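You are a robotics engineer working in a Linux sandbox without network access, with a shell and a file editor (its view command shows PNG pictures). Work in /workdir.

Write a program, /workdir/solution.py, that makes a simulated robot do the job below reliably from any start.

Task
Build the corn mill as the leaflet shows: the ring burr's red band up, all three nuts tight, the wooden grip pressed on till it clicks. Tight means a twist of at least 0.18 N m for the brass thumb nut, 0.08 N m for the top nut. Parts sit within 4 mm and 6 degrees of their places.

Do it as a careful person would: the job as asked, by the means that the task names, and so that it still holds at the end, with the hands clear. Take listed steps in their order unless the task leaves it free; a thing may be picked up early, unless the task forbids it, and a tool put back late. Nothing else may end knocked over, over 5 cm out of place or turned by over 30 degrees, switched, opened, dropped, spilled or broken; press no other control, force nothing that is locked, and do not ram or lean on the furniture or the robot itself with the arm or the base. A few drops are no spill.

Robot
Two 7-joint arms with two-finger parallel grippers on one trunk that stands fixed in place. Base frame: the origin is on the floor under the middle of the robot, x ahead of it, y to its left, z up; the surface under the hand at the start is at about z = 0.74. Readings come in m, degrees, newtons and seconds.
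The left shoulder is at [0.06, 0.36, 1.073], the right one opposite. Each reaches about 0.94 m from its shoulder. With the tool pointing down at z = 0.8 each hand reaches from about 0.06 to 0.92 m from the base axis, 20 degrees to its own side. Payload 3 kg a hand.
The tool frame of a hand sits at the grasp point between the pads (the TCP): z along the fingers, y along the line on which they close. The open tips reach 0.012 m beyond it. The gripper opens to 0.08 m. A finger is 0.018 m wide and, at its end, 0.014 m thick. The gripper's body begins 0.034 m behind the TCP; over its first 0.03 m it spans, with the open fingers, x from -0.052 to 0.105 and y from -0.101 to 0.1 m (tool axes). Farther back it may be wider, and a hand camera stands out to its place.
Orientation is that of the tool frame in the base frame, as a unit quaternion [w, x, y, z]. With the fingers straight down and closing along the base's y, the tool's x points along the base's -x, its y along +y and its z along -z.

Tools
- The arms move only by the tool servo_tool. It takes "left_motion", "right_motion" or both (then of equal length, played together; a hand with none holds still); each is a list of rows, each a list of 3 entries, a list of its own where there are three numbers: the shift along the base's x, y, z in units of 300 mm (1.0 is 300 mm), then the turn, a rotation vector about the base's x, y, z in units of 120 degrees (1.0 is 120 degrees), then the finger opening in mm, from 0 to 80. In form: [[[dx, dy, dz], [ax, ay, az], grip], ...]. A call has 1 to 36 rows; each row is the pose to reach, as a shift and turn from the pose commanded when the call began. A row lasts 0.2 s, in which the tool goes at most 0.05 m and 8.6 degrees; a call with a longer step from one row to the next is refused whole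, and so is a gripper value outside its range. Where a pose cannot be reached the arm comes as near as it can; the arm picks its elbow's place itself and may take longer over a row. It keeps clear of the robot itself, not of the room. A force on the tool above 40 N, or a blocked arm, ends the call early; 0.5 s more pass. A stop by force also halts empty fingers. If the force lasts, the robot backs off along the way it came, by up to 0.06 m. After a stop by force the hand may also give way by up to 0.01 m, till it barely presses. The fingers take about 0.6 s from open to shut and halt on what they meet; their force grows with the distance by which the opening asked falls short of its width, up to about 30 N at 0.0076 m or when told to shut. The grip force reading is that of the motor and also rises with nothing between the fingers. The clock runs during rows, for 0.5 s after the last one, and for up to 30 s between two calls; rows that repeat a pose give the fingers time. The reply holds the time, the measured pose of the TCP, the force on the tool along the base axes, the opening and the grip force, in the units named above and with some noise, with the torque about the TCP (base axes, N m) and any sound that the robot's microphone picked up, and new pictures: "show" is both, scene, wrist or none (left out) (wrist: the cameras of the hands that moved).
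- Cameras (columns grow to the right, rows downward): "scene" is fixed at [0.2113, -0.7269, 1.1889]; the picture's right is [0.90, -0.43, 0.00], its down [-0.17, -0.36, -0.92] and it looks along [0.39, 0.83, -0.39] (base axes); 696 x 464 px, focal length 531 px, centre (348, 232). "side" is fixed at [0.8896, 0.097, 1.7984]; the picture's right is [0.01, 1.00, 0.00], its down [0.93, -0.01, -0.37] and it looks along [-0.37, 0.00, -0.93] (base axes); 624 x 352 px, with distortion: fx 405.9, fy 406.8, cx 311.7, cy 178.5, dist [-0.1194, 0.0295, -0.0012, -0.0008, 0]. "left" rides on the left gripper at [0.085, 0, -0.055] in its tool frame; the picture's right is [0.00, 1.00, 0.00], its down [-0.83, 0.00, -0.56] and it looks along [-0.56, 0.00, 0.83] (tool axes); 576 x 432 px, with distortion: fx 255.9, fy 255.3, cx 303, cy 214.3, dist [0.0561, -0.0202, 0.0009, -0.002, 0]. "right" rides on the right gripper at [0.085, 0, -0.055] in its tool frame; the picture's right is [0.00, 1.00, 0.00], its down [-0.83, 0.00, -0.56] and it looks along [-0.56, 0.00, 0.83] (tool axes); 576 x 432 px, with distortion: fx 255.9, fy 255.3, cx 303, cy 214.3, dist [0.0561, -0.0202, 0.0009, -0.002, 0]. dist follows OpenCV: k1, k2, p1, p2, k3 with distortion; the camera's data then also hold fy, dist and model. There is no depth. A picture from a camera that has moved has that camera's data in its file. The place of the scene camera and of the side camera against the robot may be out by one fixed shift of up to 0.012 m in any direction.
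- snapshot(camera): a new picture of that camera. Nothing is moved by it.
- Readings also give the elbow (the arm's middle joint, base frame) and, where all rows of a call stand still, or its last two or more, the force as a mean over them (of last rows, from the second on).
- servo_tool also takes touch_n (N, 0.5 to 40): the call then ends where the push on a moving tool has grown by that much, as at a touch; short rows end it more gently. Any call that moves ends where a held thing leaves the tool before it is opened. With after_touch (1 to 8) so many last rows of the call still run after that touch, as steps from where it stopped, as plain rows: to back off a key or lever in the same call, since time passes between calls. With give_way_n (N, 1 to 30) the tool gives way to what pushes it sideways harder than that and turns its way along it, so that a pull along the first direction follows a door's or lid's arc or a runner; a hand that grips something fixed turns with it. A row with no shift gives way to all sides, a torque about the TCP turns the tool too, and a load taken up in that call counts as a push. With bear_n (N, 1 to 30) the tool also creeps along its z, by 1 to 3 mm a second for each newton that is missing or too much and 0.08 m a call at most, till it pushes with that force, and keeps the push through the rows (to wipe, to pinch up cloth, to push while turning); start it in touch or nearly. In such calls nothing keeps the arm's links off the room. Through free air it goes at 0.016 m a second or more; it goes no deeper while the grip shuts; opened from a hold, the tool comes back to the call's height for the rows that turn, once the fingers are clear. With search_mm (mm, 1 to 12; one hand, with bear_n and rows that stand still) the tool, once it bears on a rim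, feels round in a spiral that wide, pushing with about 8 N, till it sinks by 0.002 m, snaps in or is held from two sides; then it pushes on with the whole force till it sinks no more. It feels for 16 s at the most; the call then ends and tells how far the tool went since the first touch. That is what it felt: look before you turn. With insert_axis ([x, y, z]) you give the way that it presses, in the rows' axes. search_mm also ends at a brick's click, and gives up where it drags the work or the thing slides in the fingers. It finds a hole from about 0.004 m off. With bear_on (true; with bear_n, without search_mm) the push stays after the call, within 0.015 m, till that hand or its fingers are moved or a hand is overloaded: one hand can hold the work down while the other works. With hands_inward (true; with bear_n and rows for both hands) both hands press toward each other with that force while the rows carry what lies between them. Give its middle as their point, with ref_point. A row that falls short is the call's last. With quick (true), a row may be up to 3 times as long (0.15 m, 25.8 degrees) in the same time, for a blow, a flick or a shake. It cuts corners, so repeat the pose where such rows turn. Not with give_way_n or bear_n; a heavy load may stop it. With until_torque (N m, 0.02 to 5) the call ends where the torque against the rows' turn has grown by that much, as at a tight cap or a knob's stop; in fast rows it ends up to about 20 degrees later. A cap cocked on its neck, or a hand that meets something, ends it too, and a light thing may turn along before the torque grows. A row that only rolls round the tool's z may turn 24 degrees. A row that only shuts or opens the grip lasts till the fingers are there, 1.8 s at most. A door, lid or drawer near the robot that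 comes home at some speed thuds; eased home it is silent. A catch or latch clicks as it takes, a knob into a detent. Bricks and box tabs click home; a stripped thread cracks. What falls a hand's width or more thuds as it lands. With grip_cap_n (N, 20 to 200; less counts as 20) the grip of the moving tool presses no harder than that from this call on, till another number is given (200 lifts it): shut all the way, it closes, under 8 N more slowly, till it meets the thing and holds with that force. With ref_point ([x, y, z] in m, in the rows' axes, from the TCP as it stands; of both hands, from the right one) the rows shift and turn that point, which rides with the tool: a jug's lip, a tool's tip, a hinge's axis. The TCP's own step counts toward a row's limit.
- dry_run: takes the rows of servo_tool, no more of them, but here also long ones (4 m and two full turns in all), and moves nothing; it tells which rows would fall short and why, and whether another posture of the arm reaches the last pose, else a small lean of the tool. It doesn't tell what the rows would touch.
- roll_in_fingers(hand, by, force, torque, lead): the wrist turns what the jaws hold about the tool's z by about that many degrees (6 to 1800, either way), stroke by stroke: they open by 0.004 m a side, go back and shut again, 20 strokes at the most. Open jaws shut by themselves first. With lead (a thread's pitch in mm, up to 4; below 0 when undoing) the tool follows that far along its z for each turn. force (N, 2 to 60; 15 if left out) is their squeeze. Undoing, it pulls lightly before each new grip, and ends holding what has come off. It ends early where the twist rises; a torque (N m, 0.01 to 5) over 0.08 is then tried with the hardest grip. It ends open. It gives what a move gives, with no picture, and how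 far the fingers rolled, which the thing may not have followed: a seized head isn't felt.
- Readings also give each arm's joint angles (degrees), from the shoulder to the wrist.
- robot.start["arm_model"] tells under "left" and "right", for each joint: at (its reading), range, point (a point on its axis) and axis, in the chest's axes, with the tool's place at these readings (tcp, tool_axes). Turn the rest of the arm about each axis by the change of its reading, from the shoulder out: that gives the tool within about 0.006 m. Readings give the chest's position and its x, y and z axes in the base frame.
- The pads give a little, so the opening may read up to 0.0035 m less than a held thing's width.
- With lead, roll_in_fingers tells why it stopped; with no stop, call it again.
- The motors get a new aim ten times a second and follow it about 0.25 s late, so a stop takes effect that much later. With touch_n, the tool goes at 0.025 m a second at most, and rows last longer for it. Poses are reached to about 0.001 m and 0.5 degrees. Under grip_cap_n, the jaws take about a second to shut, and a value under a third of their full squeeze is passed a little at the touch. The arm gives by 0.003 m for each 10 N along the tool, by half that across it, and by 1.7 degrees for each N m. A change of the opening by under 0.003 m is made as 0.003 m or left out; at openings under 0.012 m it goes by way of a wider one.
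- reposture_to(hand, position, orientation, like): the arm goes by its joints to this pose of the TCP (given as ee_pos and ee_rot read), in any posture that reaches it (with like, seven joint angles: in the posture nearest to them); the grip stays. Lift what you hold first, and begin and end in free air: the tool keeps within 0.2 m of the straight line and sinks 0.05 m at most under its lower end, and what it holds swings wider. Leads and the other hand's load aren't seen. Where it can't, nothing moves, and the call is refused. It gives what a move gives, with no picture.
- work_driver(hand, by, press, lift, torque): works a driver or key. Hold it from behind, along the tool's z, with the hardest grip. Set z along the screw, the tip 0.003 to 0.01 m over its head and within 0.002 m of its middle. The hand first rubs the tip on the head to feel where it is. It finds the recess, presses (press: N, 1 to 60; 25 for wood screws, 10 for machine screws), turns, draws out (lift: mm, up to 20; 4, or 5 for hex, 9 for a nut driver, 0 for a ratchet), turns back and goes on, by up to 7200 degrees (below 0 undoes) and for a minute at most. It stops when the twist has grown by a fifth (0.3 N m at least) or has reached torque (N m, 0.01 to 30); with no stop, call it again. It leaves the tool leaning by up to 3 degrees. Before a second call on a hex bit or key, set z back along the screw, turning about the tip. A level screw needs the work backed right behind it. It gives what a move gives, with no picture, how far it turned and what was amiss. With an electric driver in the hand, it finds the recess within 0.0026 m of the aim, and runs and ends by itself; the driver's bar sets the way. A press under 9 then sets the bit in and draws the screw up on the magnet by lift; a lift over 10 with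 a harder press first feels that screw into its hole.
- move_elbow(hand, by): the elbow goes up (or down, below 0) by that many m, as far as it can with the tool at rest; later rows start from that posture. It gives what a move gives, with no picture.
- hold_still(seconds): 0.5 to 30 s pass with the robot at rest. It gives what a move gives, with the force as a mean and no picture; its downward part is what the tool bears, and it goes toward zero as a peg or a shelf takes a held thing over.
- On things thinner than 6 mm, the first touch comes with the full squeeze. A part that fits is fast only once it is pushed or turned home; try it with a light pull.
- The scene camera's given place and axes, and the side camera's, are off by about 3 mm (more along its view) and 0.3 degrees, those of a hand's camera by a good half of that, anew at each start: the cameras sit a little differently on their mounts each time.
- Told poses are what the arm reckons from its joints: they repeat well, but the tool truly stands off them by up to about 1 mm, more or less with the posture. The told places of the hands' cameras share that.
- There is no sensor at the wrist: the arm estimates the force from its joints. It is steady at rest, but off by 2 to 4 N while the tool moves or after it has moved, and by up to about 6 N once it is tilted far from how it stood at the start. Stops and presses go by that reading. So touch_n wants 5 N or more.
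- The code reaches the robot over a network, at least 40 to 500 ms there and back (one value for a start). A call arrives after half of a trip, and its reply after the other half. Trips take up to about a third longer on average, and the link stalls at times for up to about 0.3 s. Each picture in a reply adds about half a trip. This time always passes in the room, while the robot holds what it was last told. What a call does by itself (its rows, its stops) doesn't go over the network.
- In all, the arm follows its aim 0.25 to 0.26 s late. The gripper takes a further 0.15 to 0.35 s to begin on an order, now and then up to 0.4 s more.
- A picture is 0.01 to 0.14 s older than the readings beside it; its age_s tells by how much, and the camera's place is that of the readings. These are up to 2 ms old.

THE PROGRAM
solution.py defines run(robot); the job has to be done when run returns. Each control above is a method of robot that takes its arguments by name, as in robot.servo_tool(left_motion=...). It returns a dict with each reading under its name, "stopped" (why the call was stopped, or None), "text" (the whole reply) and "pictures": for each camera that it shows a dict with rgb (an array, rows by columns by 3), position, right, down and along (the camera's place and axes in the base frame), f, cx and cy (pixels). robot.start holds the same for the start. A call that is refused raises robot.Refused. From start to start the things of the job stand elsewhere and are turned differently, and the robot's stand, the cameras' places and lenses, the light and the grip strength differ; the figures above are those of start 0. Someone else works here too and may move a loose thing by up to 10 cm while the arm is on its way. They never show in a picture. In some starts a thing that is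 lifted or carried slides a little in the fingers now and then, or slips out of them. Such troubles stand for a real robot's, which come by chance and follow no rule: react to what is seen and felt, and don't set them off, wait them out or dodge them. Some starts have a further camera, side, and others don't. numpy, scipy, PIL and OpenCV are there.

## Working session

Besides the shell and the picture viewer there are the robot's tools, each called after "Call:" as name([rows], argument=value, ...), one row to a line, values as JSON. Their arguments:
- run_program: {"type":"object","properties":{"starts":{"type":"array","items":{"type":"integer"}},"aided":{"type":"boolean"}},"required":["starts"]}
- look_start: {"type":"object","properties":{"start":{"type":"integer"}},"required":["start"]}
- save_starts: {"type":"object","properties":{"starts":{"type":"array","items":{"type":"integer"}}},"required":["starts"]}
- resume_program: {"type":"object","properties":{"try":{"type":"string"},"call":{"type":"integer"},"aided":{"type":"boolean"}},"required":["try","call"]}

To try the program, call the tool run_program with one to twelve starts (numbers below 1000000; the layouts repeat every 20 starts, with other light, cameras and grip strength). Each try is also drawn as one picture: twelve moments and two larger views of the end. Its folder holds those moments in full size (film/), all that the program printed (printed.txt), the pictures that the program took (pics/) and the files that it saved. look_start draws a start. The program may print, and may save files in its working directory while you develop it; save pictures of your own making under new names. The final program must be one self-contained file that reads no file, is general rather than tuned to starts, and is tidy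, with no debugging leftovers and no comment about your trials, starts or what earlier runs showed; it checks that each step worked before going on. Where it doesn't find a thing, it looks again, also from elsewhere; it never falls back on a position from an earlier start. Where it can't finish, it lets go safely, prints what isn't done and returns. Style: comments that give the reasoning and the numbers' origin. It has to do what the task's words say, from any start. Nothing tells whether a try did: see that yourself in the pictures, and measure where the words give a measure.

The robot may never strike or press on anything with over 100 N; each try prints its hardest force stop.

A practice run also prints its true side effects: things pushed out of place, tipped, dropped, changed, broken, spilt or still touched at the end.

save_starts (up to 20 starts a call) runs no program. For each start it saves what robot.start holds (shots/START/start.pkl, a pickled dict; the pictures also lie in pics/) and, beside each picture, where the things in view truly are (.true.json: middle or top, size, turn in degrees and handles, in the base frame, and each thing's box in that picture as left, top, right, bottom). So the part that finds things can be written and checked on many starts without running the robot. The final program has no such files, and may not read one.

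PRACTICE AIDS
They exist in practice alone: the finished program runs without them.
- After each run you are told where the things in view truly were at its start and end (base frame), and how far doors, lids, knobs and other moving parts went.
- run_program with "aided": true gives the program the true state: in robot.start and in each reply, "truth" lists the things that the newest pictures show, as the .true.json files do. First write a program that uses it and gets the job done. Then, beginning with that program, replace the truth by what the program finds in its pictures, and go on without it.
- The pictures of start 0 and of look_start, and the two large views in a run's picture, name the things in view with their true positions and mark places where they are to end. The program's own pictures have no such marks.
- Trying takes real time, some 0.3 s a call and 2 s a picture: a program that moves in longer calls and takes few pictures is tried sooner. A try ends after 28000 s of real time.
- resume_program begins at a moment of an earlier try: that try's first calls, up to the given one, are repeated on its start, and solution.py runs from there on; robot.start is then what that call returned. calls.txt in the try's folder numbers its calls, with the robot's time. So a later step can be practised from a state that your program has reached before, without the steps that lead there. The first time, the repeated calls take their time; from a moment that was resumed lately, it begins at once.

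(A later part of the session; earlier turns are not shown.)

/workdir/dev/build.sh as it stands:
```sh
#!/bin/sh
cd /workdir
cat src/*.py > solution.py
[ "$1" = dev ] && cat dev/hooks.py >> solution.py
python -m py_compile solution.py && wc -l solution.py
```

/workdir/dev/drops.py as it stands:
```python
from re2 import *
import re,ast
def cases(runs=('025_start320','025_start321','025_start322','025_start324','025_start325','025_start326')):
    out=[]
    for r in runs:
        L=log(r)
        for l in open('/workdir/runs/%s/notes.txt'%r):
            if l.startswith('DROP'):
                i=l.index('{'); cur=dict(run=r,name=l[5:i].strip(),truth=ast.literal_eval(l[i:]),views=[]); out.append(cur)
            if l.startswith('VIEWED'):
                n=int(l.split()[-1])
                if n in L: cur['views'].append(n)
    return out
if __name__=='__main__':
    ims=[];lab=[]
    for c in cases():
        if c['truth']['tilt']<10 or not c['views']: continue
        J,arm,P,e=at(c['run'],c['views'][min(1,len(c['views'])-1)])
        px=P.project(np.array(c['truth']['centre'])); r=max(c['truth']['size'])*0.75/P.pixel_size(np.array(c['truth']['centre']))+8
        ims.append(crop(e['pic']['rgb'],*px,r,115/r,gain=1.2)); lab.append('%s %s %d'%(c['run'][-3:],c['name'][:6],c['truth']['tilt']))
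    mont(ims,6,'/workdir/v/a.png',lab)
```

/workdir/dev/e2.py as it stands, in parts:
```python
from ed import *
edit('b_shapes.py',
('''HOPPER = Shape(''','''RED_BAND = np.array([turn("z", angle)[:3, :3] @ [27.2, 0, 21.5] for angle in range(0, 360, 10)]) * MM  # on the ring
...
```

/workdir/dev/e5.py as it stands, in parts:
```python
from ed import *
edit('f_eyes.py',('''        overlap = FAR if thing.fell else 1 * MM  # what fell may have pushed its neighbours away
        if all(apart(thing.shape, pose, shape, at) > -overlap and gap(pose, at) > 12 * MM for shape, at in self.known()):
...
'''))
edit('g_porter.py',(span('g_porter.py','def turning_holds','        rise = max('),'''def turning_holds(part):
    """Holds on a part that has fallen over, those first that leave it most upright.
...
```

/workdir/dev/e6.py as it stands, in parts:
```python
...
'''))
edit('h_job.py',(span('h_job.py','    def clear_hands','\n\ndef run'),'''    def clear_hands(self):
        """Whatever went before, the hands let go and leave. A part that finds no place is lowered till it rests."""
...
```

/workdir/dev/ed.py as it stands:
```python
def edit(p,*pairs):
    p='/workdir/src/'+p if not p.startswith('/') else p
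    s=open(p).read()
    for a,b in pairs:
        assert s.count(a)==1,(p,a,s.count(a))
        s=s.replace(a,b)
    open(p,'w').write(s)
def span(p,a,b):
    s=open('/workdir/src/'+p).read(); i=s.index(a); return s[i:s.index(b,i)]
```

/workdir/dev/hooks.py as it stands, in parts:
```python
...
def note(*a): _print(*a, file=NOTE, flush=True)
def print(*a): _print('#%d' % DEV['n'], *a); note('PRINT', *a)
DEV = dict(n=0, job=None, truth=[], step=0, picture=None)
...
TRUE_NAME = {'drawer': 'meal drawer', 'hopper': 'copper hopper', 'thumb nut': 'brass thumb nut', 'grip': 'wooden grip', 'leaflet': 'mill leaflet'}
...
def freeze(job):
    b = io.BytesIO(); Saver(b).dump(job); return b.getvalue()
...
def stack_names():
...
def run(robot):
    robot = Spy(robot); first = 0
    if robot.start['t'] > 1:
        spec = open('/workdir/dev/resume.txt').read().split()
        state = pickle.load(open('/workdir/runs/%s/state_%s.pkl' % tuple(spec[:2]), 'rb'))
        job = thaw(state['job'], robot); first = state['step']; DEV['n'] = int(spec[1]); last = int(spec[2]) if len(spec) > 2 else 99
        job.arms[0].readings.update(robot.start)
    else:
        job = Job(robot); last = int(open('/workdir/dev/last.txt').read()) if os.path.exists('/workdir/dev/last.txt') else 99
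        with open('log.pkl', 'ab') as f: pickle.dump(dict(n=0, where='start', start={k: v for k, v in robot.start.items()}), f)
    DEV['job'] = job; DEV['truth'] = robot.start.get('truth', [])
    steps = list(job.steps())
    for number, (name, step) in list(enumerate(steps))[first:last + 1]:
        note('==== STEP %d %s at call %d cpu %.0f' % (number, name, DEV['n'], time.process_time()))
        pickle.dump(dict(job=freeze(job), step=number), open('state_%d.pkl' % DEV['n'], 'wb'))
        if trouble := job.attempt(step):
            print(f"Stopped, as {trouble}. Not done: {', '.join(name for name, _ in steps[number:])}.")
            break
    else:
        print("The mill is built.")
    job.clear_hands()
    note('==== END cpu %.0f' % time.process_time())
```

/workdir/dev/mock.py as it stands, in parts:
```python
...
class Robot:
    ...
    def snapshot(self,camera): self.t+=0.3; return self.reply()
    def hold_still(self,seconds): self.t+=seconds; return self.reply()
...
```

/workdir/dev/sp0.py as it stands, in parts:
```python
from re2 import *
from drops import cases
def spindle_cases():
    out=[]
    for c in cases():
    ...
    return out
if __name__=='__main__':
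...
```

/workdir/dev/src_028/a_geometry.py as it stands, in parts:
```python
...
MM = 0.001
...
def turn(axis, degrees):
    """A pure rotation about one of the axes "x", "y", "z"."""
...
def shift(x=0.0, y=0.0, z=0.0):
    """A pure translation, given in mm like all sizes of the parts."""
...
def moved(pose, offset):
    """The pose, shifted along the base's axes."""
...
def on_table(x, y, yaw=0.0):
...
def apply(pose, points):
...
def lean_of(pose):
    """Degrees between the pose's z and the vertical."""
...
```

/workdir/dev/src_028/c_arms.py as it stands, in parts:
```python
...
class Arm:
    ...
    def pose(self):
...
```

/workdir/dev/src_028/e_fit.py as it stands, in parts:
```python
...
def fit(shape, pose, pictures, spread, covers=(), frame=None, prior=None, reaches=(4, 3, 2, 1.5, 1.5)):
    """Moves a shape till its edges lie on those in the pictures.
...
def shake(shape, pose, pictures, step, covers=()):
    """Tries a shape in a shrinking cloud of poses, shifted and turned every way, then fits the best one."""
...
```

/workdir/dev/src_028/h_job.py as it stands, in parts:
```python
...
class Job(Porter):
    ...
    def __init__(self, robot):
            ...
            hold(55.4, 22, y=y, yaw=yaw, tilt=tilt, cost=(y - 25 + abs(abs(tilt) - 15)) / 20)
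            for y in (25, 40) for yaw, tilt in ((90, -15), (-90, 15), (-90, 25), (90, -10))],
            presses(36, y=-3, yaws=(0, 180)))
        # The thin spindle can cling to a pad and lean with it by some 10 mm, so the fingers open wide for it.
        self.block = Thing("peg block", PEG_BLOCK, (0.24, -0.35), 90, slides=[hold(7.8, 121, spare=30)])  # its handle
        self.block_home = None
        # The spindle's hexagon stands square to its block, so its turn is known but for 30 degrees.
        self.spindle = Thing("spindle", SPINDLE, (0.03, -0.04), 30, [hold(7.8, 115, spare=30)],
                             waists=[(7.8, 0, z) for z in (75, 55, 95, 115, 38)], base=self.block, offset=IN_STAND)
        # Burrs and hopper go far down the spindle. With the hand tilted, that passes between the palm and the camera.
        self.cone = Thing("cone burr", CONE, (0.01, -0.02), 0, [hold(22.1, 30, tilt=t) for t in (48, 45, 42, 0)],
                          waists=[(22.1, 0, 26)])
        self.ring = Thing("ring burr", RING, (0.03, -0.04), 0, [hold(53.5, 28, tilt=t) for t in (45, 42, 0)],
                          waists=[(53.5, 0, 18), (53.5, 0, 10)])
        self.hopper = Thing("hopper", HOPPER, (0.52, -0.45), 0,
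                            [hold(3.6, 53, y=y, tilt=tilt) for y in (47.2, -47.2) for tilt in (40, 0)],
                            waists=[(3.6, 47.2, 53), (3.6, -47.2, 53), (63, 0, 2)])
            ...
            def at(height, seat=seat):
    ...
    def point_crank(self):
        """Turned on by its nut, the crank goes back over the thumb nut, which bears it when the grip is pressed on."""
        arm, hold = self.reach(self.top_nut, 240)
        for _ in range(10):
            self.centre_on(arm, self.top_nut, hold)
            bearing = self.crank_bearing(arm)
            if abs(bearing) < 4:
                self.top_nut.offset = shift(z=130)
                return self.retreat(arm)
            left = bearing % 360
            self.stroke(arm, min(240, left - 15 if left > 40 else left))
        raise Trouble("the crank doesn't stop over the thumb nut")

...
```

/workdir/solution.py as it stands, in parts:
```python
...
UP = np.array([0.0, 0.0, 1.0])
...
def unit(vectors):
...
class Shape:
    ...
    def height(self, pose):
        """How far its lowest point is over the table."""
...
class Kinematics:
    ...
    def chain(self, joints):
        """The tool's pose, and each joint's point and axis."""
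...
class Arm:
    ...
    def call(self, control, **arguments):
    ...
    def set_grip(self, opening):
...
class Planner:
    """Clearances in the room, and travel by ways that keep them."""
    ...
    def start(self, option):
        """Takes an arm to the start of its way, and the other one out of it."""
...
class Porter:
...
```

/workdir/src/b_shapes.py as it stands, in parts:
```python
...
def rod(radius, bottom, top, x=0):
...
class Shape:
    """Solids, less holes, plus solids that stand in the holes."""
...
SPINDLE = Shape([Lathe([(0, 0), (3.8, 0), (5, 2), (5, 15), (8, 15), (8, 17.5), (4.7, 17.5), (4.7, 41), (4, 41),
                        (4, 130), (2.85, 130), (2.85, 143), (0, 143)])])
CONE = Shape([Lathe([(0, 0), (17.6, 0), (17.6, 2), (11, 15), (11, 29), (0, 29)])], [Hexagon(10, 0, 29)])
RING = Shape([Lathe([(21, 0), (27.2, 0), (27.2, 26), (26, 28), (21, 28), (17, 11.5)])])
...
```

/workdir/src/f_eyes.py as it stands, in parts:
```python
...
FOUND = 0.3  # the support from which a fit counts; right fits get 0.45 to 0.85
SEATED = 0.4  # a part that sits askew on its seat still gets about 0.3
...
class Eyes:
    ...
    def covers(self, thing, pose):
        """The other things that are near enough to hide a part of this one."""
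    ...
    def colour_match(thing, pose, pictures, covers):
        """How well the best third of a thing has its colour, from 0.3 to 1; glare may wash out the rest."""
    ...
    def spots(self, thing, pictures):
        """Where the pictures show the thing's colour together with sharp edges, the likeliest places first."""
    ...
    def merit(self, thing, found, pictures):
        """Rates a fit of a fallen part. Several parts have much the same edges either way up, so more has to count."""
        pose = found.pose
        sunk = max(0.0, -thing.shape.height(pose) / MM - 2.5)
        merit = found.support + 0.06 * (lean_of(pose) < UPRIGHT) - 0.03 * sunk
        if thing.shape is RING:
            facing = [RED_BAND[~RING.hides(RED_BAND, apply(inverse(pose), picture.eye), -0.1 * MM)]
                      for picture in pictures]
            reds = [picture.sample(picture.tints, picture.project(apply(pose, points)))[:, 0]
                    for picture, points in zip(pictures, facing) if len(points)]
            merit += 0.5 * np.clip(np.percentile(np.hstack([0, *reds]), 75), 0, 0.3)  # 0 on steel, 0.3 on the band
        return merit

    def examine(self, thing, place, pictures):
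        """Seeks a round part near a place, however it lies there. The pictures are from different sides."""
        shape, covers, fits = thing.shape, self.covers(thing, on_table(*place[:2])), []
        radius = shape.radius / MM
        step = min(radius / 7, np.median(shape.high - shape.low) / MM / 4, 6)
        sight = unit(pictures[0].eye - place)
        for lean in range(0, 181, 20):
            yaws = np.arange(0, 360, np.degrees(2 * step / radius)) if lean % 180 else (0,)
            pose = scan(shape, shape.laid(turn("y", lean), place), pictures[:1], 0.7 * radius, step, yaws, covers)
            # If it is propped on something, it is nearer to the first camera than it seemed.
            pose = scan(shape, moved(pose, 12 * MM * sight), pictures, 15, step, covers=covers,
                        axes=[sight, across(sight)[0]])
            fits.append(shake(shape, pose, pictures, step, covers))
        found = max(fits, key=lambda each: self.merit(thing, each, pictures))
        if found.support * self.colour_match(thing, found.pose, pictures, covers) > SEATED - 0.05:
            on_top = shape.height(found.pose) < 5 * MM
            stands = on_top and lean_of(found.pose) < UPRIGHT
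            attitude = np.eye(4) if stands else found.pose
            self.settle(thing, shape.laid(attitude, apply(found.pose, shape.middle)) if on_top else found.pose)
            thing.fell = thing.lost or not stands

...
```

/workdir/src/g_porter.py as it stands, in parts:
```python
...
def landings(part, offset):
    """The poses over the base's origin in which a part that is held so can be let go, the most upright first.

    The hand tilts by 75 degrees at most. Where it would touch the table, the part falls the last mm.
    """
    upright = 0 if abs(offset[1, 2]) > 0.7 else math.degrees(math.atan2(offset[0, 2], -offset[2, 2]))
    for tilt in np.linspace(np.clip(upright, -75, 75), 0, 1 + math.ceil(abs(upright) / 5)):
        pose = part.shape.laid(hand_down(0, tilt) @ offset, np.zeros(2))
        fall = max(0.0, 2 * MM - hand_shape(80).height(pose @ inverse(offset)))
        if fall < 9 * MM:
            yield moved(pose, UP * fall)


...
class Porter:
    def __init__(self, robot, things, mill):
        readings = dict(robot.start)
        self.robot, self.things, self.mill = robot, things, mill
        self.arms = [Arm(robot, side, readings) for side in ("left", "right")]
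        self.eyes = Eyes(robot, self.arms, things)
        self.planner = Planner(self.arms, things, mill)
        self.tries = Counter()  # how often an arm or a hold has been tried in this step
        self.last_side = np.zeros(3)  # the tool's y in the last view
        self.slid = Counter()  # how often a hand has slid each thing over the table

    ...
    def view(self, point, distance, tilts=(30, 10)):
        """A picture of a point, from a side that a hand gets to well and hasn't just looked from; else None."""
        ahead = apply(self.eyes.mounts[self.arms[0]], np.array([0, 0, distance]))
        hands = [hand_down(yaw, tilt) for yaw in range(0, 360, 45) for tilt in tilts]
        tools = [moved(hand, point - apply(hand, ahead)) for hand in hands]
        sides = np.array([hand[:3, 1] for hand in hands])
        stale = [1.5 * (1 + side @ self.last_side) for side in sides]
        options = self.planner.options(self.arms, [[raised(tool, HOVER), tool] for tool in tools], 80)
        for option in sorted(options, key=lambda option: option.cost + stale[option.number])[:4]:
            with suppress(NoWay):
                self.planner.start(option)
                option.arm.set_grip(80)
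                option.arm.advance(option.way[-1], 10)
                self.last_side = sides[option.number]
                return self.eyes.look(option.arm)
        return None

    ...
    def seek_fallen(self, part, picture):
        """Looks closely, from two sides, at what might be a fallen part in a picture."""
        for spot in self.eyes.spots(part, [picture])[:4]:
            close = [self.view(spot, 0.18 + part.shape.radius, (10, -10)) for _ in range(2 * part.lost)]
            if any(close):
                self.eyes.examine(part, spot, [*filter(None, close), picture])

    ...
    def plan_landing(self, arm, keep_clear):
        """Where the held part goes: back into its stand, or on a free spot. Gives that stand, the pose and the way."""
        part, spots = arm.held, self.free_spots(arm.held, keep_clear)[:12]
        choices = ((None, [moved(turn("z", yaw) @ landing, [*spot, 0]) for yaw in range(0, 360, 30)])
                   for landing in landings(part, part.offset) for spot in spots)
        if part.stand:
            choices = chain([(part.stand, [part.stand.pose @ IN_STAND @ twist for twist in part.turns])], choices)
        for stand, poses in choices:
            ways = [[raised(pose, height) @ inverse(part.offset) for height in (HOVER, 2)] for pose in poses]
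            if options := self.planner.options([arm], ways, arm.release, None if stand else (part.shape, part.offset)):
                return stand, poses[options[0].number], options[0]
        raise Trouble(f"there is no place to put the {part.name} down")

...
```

View /workdir/v/a.png

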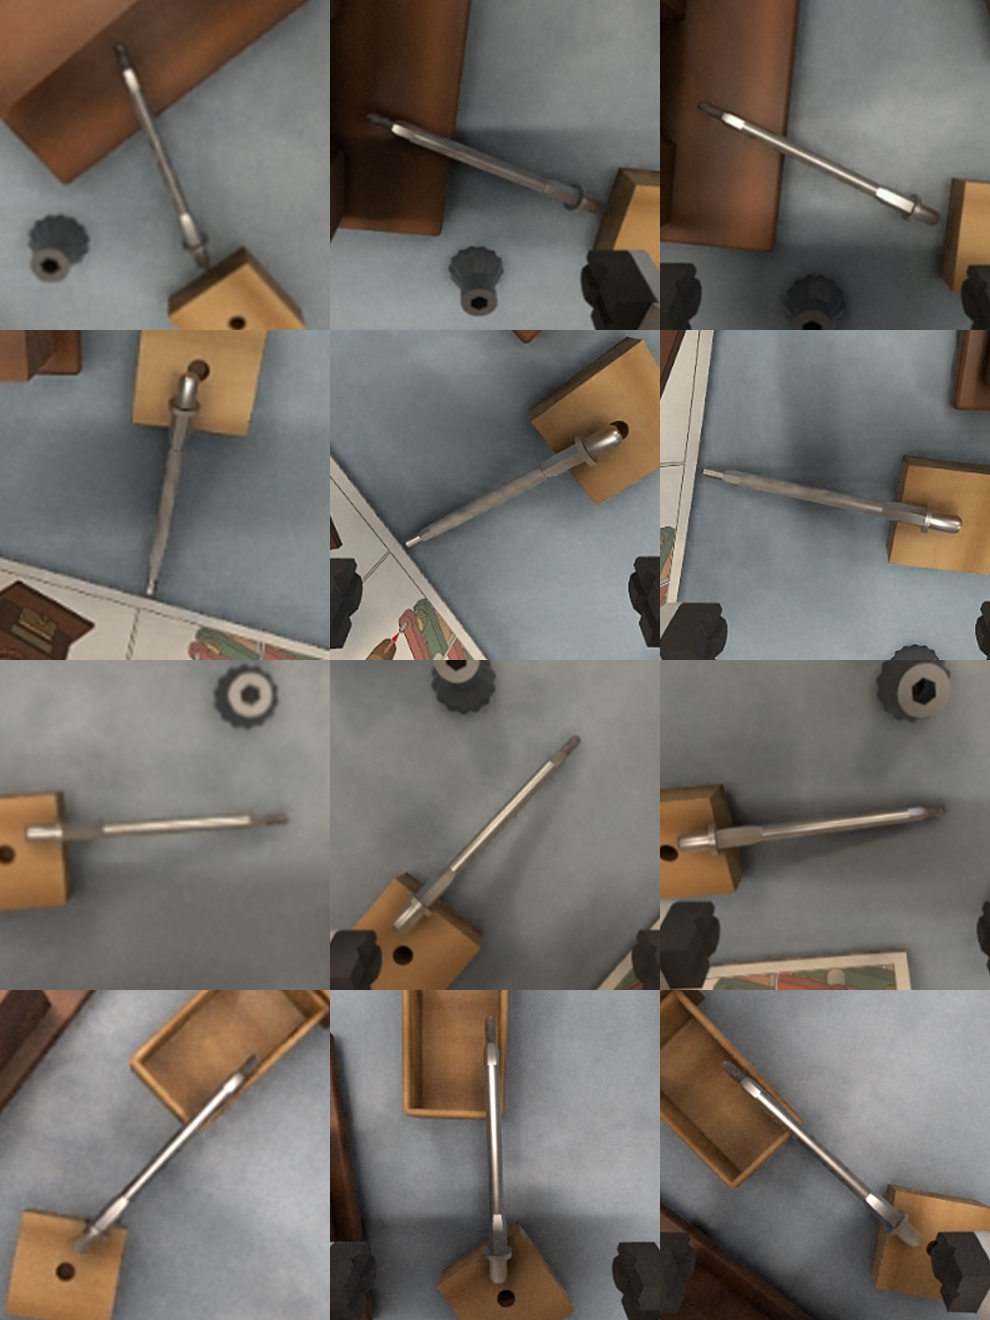

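View /workdir/v/b.png

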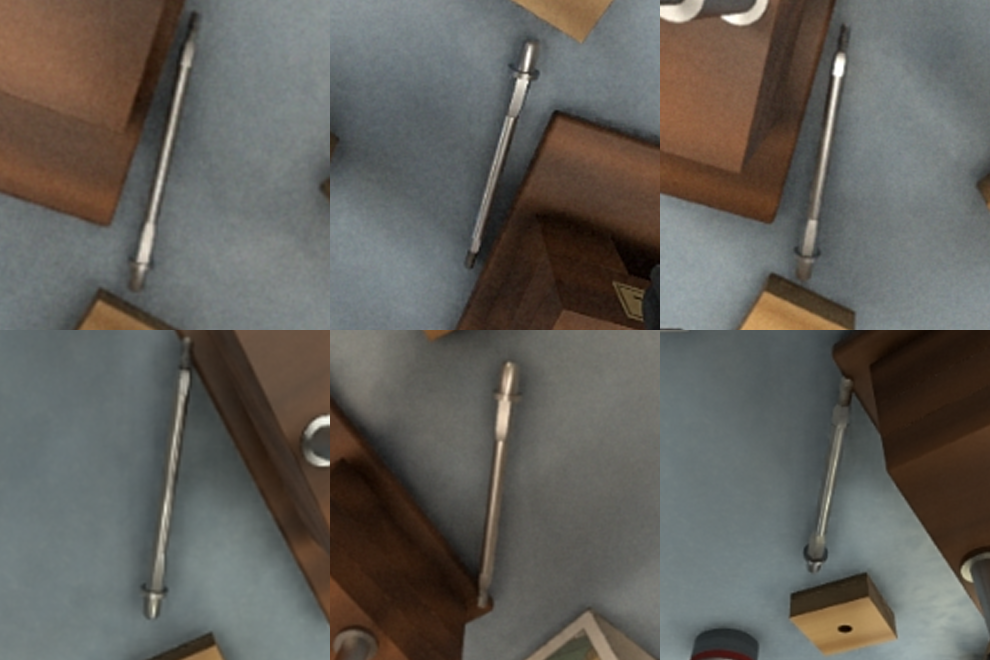

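```bash
cd /workdir/dev && cat > sp1.py <<'EOF'
from sp0 import *
COLLAR=Shape([rod(8,15,17.5)])
def collar(pose,pics):
    f=fit(COLLAR,pose,pics,(1,1,3,0,0,0),[(SPINDLE_BARE,pose)],reaches=(3,2,1.5))
    return f
SPINDLE_BARE=Shape([rod(4.5,0,14.5),rod(4.2,18,143)])
import pickle
res=[]
for c in spindle_cases():
    J,arm,P0,e=at(c['run'],c['far']); pics=[at(c['run'],n)[2] for n in c['close']]
    cen=np.array(c['truth']['centre'])
    for t in J.things: t.fell=False
    thing=J.spindle; thing.tint=(0.03,-0.04); thing.base=None; thing.offset=on_table(*cen[:2]); thing.fell=thing.lost=True
    sp=J.eyes.spots(thing,[P0]); d=[round(np.linalg.norm((s-cen)[:2])/MM) for s in sp]
    F=[]; m=J.eyes.merit
    J.eyes.merit=lambda t,f,p:(F.append((m(t,f,p),f)),F[-1][0])[1]
    t0=time.process_time(); J.eyes.examine(thing,sp[int(np.argmin(d))],pics+[P0]); F.sort(key=lambda x:-x[0])
    print(c['run'],'tilt',c['truth']['tilt'],'spots',d[:5],'%.0fs'%(time.process_time()-t0))
    for a,f in F[:3]:
        flip=f.pose@shift(z=143)@turn('x',180)
        g=fit(SPINDLE,flip,pics+[P0],(2,2,4,2,2,0),J.eyes.covers(thing,flip))
        for h in (f,g):
            k=collar(h.pose,pics)
            print('    lean %.0f az %.0f sup %.2f/%d err'%(lean_of(h.pose),np.degrees(np.arctan2(h.pose[1,2],h.pose[0,2])),h.support,h.points),((apply(h.pose,SPINDLE.middle)-cen)/MM).round(1),'collar %.2f/%d'%(k.support,k.points),end=' |')
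        print()
    res.append(F[0][1].pose)
pickle.dump(res,open('sp_poses.pkl','wb'))
EOF
python sp1.py
```

```text
025_start320 tilt 83 spots [22, 175, 220, 518, 311] 6s
    lean 82 az -117 sup 0.53/399 err [-0.2 -0.4  0.8] collar 0.53/48 |    lean 98 az 63 sup 0.38/415 err [-0.4 -0.7  1.3] collar 0.06/45 |
    lean 97 az 63 sup 0.42/423 err [-11.6 -22.7   4.6] collar 0.13/53 |    lean 83 az -117 sup 0.36/447 err [-11.3 -22.    4.7] collar 0.05/45 |
    lean 95 az -111 sup 0.40/284 err [-1.4 -7.8 -2.8] collar 0.31/44 |    lean 86 az 68 sup 0.47/229 err [-0.7 -6.9 -3.6] collar 0.13/43 |
025_start322 tilt 102 spots [14, 214, 145, 147, 349] 5s
    lean 103 az -7 sup 0.50/459 err [ 0.1  1.1 -0.3] collar 0.38/50 |    lean 77 az 173 sup 0.37/474 err [0.3 0.9 0.3] collar 0.16/50 |
    lean 103 az -7 sup 0.49/452 err [ 0.2  1.4 -1. ] collar 0.38/46 |    lean 77 az 173 sup 0.38/472 err [ 0.5  1.1 -0.1] collar 0.21/52 |
    lean 87 az -15 sup 0.43/276 err [-9.5  4.4 -1.9] collar 0.09/46 |    lean 94 az 166 sup 0.34/352 err [-8.7  4.1 -2.1] collar 0.07/46 |
025_start324 tilt 102 spots [15, 315, 183, 199, 397] 5s
    lean 100 az 93 sup 0.45/460 err [ 1.7 -2.8 -2.7] collar 0.22/46 |    lean 80 az -87 sup 0.35/467 err [ 1.4 -2.7 -1.9] collar 0.09/45 |
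    lean 104 az 91 sup 0.43/474 err [ 0.1 -1.4  0. ] collar 0.34/44 |    lean 76 az -89 sup 0.37/471 err [ 0.5 -0.5 -0.8] collar 0.11/44 |
    lean 158 az -75 sup 0.18/437 err [ -4.3 -32.5  58.1] collar 0.25/131 |    lean 22 az 106 sup 0.11/398 err [ -4.2 -31.9  59.3] collar 0.06/63 |
025_start325 tilt 86 spots [19, 180, 348, 383, 255] 5s
    lean 80 az -178 sup 0.50/524 err [ 1.7 -0.5  1.7] collar 0.49/55 |    lean 100 az 1 sup 0.36/510 err [ 2.4 -0.5  1.8] collar 0.05/49 |
    lean 91 az -178 sup 0.49/351 err [  4.   -0.9 -12.5] collar 0.53/50 |    lean 89 az 3 sup 0.44/253 err [  4.5  -0.8 -12.3] collar 0.07/44 |
    lean 70 az 3 sup 0.53/256 err [-17.4  -1.9  -9.5] collar 0.12/49 |    lean 110 az -177 sup 0.37/333 err [-17.8  -1.6  -9.5] collar 0.12/46 |
026_start330 tilt 92 spots [31, 588, 197, 141, 170] 4s
    lean 87 az -146 sup 0.39/378 err [ 0.4 -0.9  2.8] collar 0.31/32 |    lean 93 az 35 sup 0.35/375 err [ 0.6 -0.7  2.5] collar 0.09/35 |
    lean 16 az 42 sup 0.27/367 err [-39.2 -31.6  60.8] collar 0.35/46 |    lean 164 az -137 sup 0.20/388 err [-39.2 -31.2  59.8] collar 0.08/72 |
    lean 72 az -149 sup 0.36/384 err [ 3.1  3.5 13. ] collar 0.26/34 |    lean 109 az 31 sup 0.34/379 err [ 3.3  3.4 11.4] collar 0.11/38 |
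026_start331 tilt 86 spots [15, 187, 275, 137, 136] 5s
    lean 95 az 127 sup 0.34/350 err [-0.7 -4.4 -5.3] collar 0.16/39 |    lean 84 az -52 sup 0.34/374 err [-2.2 -2.6 -4.8] collar 0.19/32 |
    lean 90 az 125 sup 0.31/358 err [ 13.3 -13.4  -0.3] collar 0.28/41 |    lean 90 az -55 sup 0.28/368 err [ 13.4 -13.6  -0.7] collar 0.06/36 |
    lean 72 az 127 sup 0.35/305 err [ 7.6 -6.9  6.9] collar 0.06/37 |    lean 108 az -53 sup 0.33/334 err [ 6.4 -5.4  7.2] collar 0.22/41 |
```

```bash
cd /workdir/dev && python - <<'EOF'
from ed import *
edit('h_job.py', ("            if abs(bearing) < 4:\n", "            if abs(bearing) < 2:  # 2.7 mm at the peg\n"),
     ("waists=[(7.8, 0, z) for z in (75, 55, 95, 115, 38)]", "waists=[(7.8, 0, z) for z in (55, 75, 38, 95, 115)]"))
edit('b_shapes.py', ("""CONE = Shape(""", """COLLAR = Shape([rod(8, 15, 17.5)])  # near the spindle's foot
CONE = Shape("""))
edit('f_eyes.py', ("""        return merit
""", """        if thing.shape is SPINDLE:
            shaft = Shape([rod(4.5, 0, 14.5), rod(4.2, 18, 143)])
            merit += 0.3 * fit(COLLAR, pose, pictures, (1, 1, 3, 0, 0, 0), [(shaft, pose)], reaches=(3, 2, 1.5)).support
        return merit
"""), ("""        found = max(fits, key=lambda each: self.merit(thing, each, pictures))
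        if found.support * self.colour_match(thing, found.pose, pictures, covers) > SEATED - 0.05:
""", """        best = max(fits, key=lambda each: self.merit(thing, each, pictures)).pose
        ends = (best, best @ shift(z=shape.high[2] / MM) @ turn("x", 180))
        fits += [shake(shape, pose, pictures, step / 2, covers) for pose in ends]
        found = max(fits, key=lambda each: self.merit(thing, each, pictures))
        # A highlight along the thin spindle outshines its edges, so that less has to do for it.
        enough = FOUND if shape is SPINDLE else FOUND + 0.05
        if found.support * self.colour_match(thing, found.pose, pictures, covers) > enough:
"""))
edit('g_porter.py', ("""        self.last_side = np.zeros(3)  # the tool's y in the last view
""", """        self.last_sides = np.zeros((2, 3))  # the tool's y in the last two views
"""), ("""        stale = [1.5 * (1 + side @ self.last_side) for side in sides]
""", """        stale = 2 * (sides @ self.last_sides.T).max(1)
"""), ("""                self.last_side = sides[option.number]
""", """                self.last_sides = np.array([self.last_sides[1], sides[option.number]])
"""), ("""Looks closely, from two sides,""", """Looks closely, from three sides,"""), ("range(2 * part.lost)", "range(3 * part.lost)"),
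("""    for tilt in np.linspace(np.clip(upright, -75, 75), 0, 1 + math.ceil(abs(upright) / 5)):
""", """    for tilt in np.linspace(np.clip(upright, -75, 75), np.clip(upright - math.copysign(90, upright), -75, 75), 19):
"""),
("""        choices = ((None, [moved(turn("z", yaw) @ landing, [*spot, 0]) for yaw in range(0, 360, 30)])
                   for landing in landings(part, part.offset) for spot in spots)
""", """        attitudes = list(landings(part, part.offset))[::-1 if part.stand else 1]  # what needs a stand is laid flat
        choices = ((None, [moved(turn("z", yaw) @ landing, [*spot, 0]) for yaw in range(0, 360, 30)])
                   for landing in attitudes for spot in spots)
"""))
EOF
python sp1.py 2>&1 | grep -A1 tilt | grep -v "^--" | cut -c1-100; sed -n 1,200p mock.py | head -70
```

```text
025_start320 tilt 83 spots [22, 175, 220, 518, 311] 6s
    lean 82 az -117 sup 0.53/399 err [-0.2 -0.4  0.8] collar 0.53/48 |    lean 98 az 63 sup 0.38/415
025_start322 tilt 102 spots [14, 214, 145, 147, 349] 6s
    lean 103 az -7 sup 0.50/459 err [ 0.1  1.1 -0.3] collar 0.38/50 |    lean 77 az 173 sup 0.37/474
025_start324 tilt 102 spots [15, 315, 183, 199, 397] 5s
    lean 103 az 91 sup 0.43/475 err [-0.2 -1.4  0.4] collar 0.40/46 |    lean 76 az -89 sup 0.35/478
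025_start325 tilt 86 spots [19, 180, 348, 383, 255] 6s
    lean 87 az -178 sup 0.52/517 err [ 0.1 -0.6 -0.6] collar 0.58/52 |    lean 92 az 2 sup 0.40/510 
026_start330 tilt 92 spots [31, 588, 197, 141, 170] 5s
    lean 87 az -146 sup 0.39/378 err [ 0.4 -0.9  2.8] collar 0.31/32 |    lean 93 az 35 sup 0.35/375
026_start331 tilt 86 spots [15, 187, 275, 137, 136] 5s
    lean 86 az -52 sup 0.38/369 err [ 1.2  0.2 -1.7] collar 0.36/35 |    lean 93 az 129 sup 0.34/373
"""kinematic mock of the robot with stubbed eyes, for checking plans"""
import os
os.environ['OMP_NUM_THREADS']=os.environ['OPENBLAS_NUM_THREADS']='1'
from lib import *
import time,traceback
G=SOL
class Refused(Exception): pass
LAY=pickle.load(open('/workdir/dev/layouts.pkl','rb'))
NAME={'meal drawer':'drawer','copper hopper':'hopper','brass thumb nut':'thumb nut','wooden grip':'grip','mill leaflet':'leaflet'}
class Robot:
    def __init__(self,st):
        self.start=s=pickle.load(open('/workdir/shots/%d/start.pkl'%(st%20),'rb')); self.Refused=Refused; self.t=0; self.n=0
        self.K={h:Kinematics(s['arm_model'][h],np.array(s['chest position'])) for h in('left','right')}
        self.q={h:np.radians(s[h+'_joint angles']) for h in self.K}; self.w={h:0.08 for h in self.K}; self.job=None; self.worst={}
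    def reply(self,text=''):
        r=dict(t=round(self.t,1),text=text,stopped=None,pictures={'left':None,'right':None,'scene':None}); self.n+=1
        for h in self.K:
            T=self.K[h].chain(self.q[h])[0][0]
            r.update({h+'_ee_pos':T[:3,3],h+'_ee_rot':np.roll(Rotation.from_matrix(T[:3,:3]).as_quat(),1),h+'_joint angles':np.degrees(self.q[h]),h+'_gripper_width':self.w[h],h+'_gripper_force':0,h+'_contact_force':[0,0,0],h+'_torque':[0,0,0]})
        return r
    def where(self): return '>'.join(f.name for f in traceback.extract_stack() if '/src/' in f.filename and f.name not in('call','servo','attempt','move','put','run'))
    def check(self,h):
        J=self.job; arm=next(a for a in J.arms if a.side==h); T=self.K[h].chain(self.q[h])[0][0]
        d=J.planner.link_room(arm,self.q[h])[0]/MM
        if d<3: self.warn('links',d)
        for t in J.planner.standing([self.target]):
            d=apart(hand_shape(round(self.w[h]*1000)),T,t.shape,t.pose)/MM
            if d<1: self.warn('hand-'+t.name,d)
            if arm.held and t.root is not J.mill and t is not arm.held.stand:
                d=apart(arm.held.shape,T@arm.held.offset,t.shape,t.pose)/MM
                if d<1: self.warn('load-'+t.name,d)
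    target=None
    def warn(self,what,d):
        k=(what,self.where(),self.target and self.target.name); self.worst[k]=min(self.worst.get(k,99),d)
    def snapshot(self,camera): self.t+=0.3; return self.reply()
    def hold_still(self,seconds): self.t+=seconds; return self.reply()
    def roll_in_fingers(self,**k): self.target.offset=shift(z=65); return self.reply('rose to the torque')
    def reposture_to(self,hand,position,orientation,like): self.q[hand]=np.radians(like); self.t+=2.5; return self.reply()
    def servo_tool(self,**k):
        text='heard: snap' if k.get('bear_n') else ''
        for h in self.K:
            if h+'_motion' in k:
                T0=self.K[h].chain(self.q[h])[0][0]; last=(np.zeros(3),np.zeros(3))
                assert len(k[h+'_motion'])<=36
                for i,(d,a,g) in enumerate(k[h+'_motion']):
                    assert np.linalg.norm(np.array(d)-last[0])*.3<=0.05 and np.linalg.norm(np.array(a)-last[1])*120<=24.001; last=(d,a)
                    T=T0.copy(); T[:3,3]+=np.array(d)*.3; T[:3,:3]=Rotation.from_rotvec(np.array(a)*120,degrees=True).as_matrix()@T0[:3,:3]
                    q,ok=self.K[h].solve(T[None],self.q[h][None],8); self.q[h]=q[0]; self.t+=.2; self.w[h]=(g if g>0 else self.width)/1000
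                    if not ok[0]: self.warn('reach',-gap(self.K[h].chain(q)[0][0],T)/MM)
                    if i%3==0 or i==len(k[h+'_motion'])-1: self.check(h)
        self.t+=.5
        return self.reply(text)
def mock(st,upto=99,verbose=False):
    r=Robot(st); J=Job(r); r.job=J; E=J.eyes; ev=[]
    def survey(leaflet,wall):
        L=list(LAY[st%20]); rng=np.random.default_rng(st)
        if st%20 in(3,13): L.append(('mill leaflet',[0.85,-0.059] if st%20==3 else [0.906,-0.11],0,-88 if st%20==3 else -97))
        for n,c,z,y in L:
            if n=='spindle': continue
            t=next(t for t in J.things if t.name==NAME.get(n,n) and t.lost); t.pose=true_pose(dict(name=n,centre=c,yaw=y,foot_top_z=[.74])); t.lost=False
        back=leaflet.pose[0,3]+0.0965+0.14; E.table=np.array([[back-0.7,-0.6],[back,0.6]]); wall.pose=on_table(back,0); wall.lost=False
        for arm,sign in zip(J.arms,(1,-1)):
            tool=moved(hand_down(0,15),[0.56,0.22*sign,1.2])@shift(-85,0,55); J.planner.hop(arm,arm.kinematics.easiest(tool))
    J.survey=survey
    E.look=lambda arm:1
    for n in('confirm','review','measure_mill','measure_load','search'): setattr(E,n,lambda *a,**k:None)
    E.measure_pin=lambda *a:True
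    E.measure=lambda thing,pose,*a:Fit(pose,1,100)
    E.measure_rise=lambda part,picture,way:Fit(raised(part.pose,4) if 'nut' in part.name and abs(way[2]-0.006)<1e-6 else J.drawer_at(-58) if part is J.drawer else part.pose,1,100)
    def crank(c,p):
```

```bash
cd /workdir && cat > dev/exp_slip.py <<'EOF'

# forced slips, to practise the recovery
_spec = open('/workdir/dev/slips.txt').read().strip().split(';')
_travel = Planner.travel
def travel(self, arm, goal):
    job = DEV['job']
    if 'slips' not in DEV:
        DEV['rng'] = rng = np.random.default_rng(int(arm.robot.start['left_ee_pos'][0] * 1e4))
        names = _spec[0].split(','); DEV['slips'] = list(rng.choice(names, int(_spec[1]), replace=False)) if arm.robot.start['t'] < 1 else []
    if arm.held and stack_names().endswith('fetch>travel') and arm.held.name in DEV['slips']:
        part, rng = arm.held, DEV['rng']; DEV['slips'].remove(part.name)
        route = self.route(arm, goal)
        if route:
            path = np.vstack([np.linspace(a, b, 40) for a, b in pairwise([arm.joints, *route])])
            places = arm.kinematics.chain(path)[0][:, :3, 3]
            way = np.r_[0, np.cumsum(np.linalg.norm(np.diff(places, axis=0), axis=1))]
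            off = np.linalg.norm((places - job.mill.pose[:3, 3])[:, :2], axis=1) > 0.16
            limit = min(0.35, way[off].max() if off.any() else 0)
            k = int(np.searchsorted(way, max(0, rng.uniform(-0.3, 1) * limit)))
            for hop in route[:k // 40]: self.hop(arm, hop)
            if k > 1: self.hop(arm, path[k])
            ahead = unit(places[min(k + 4, len(path) - 1)] - places[k]) if k > 1 else UP
            speed = rng.uniform(0.015, 0.03); wide = arm.opening + (6 if part is not job.spindle else 12)
            arm.held = None
            arm.call('servo_tool', **{arm.side + '_motion': [[list(ahead * speed * (i + 1) / 0.3), [0, 0, 0], wide] for i in range(3)]})
            arm.held = part
            arm.robot.robot.hold_still(seconds=2); DEV['n'] += 1
            ts = []
            for cam in ('scene', arm.side):
                ts += [t for t in arm.robot.robot.snapshot(camera=cam).get('truth', []) if t['name'] == TRUE_NAME.get(part.name, part.name)]; DEV['n'] += 1
            print('FORCED %s from %.0f mm, now %s' % (part.name, part.shape.height(part.pose) / MM, sorted({(t['tilt'], round(t['centre'][2] * 1000 - 740)) for t in ts})))
            arm.set_grip(0)
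    _travel(self, arm, goal)
Planner.travel = travel

_recover = Porter.recover
def recover(self):
    # a state to resume from
    if any(t.lost for t in self.things): pickle.dump(dict(job=freeze(self), step=DEV['step']), open('state_%d.pkl' % DEV['n'], 'wb')); note('STATE', DEV['n'])
    _recover(self)
Porter.recover = recover
EOF
cd dev && python - <<'EOF'
from ed import *
edit('/workdir/dev/hooks.py', ("        pickle.dump(dict(job=freeze(job), step=number)", "        DEV['step'] = number\n        pickle.dump(dict(job=freeze(job), step=number)"))
EOF
cd .. && echo "spindle;1" > dev/slips.txt && echo 4 > dev/last.txt && dev/build.sh dev && cat dev/exp_slip.py >> solution.py && python -m py_compile solution.py
```

```text
2456 solution.py
```

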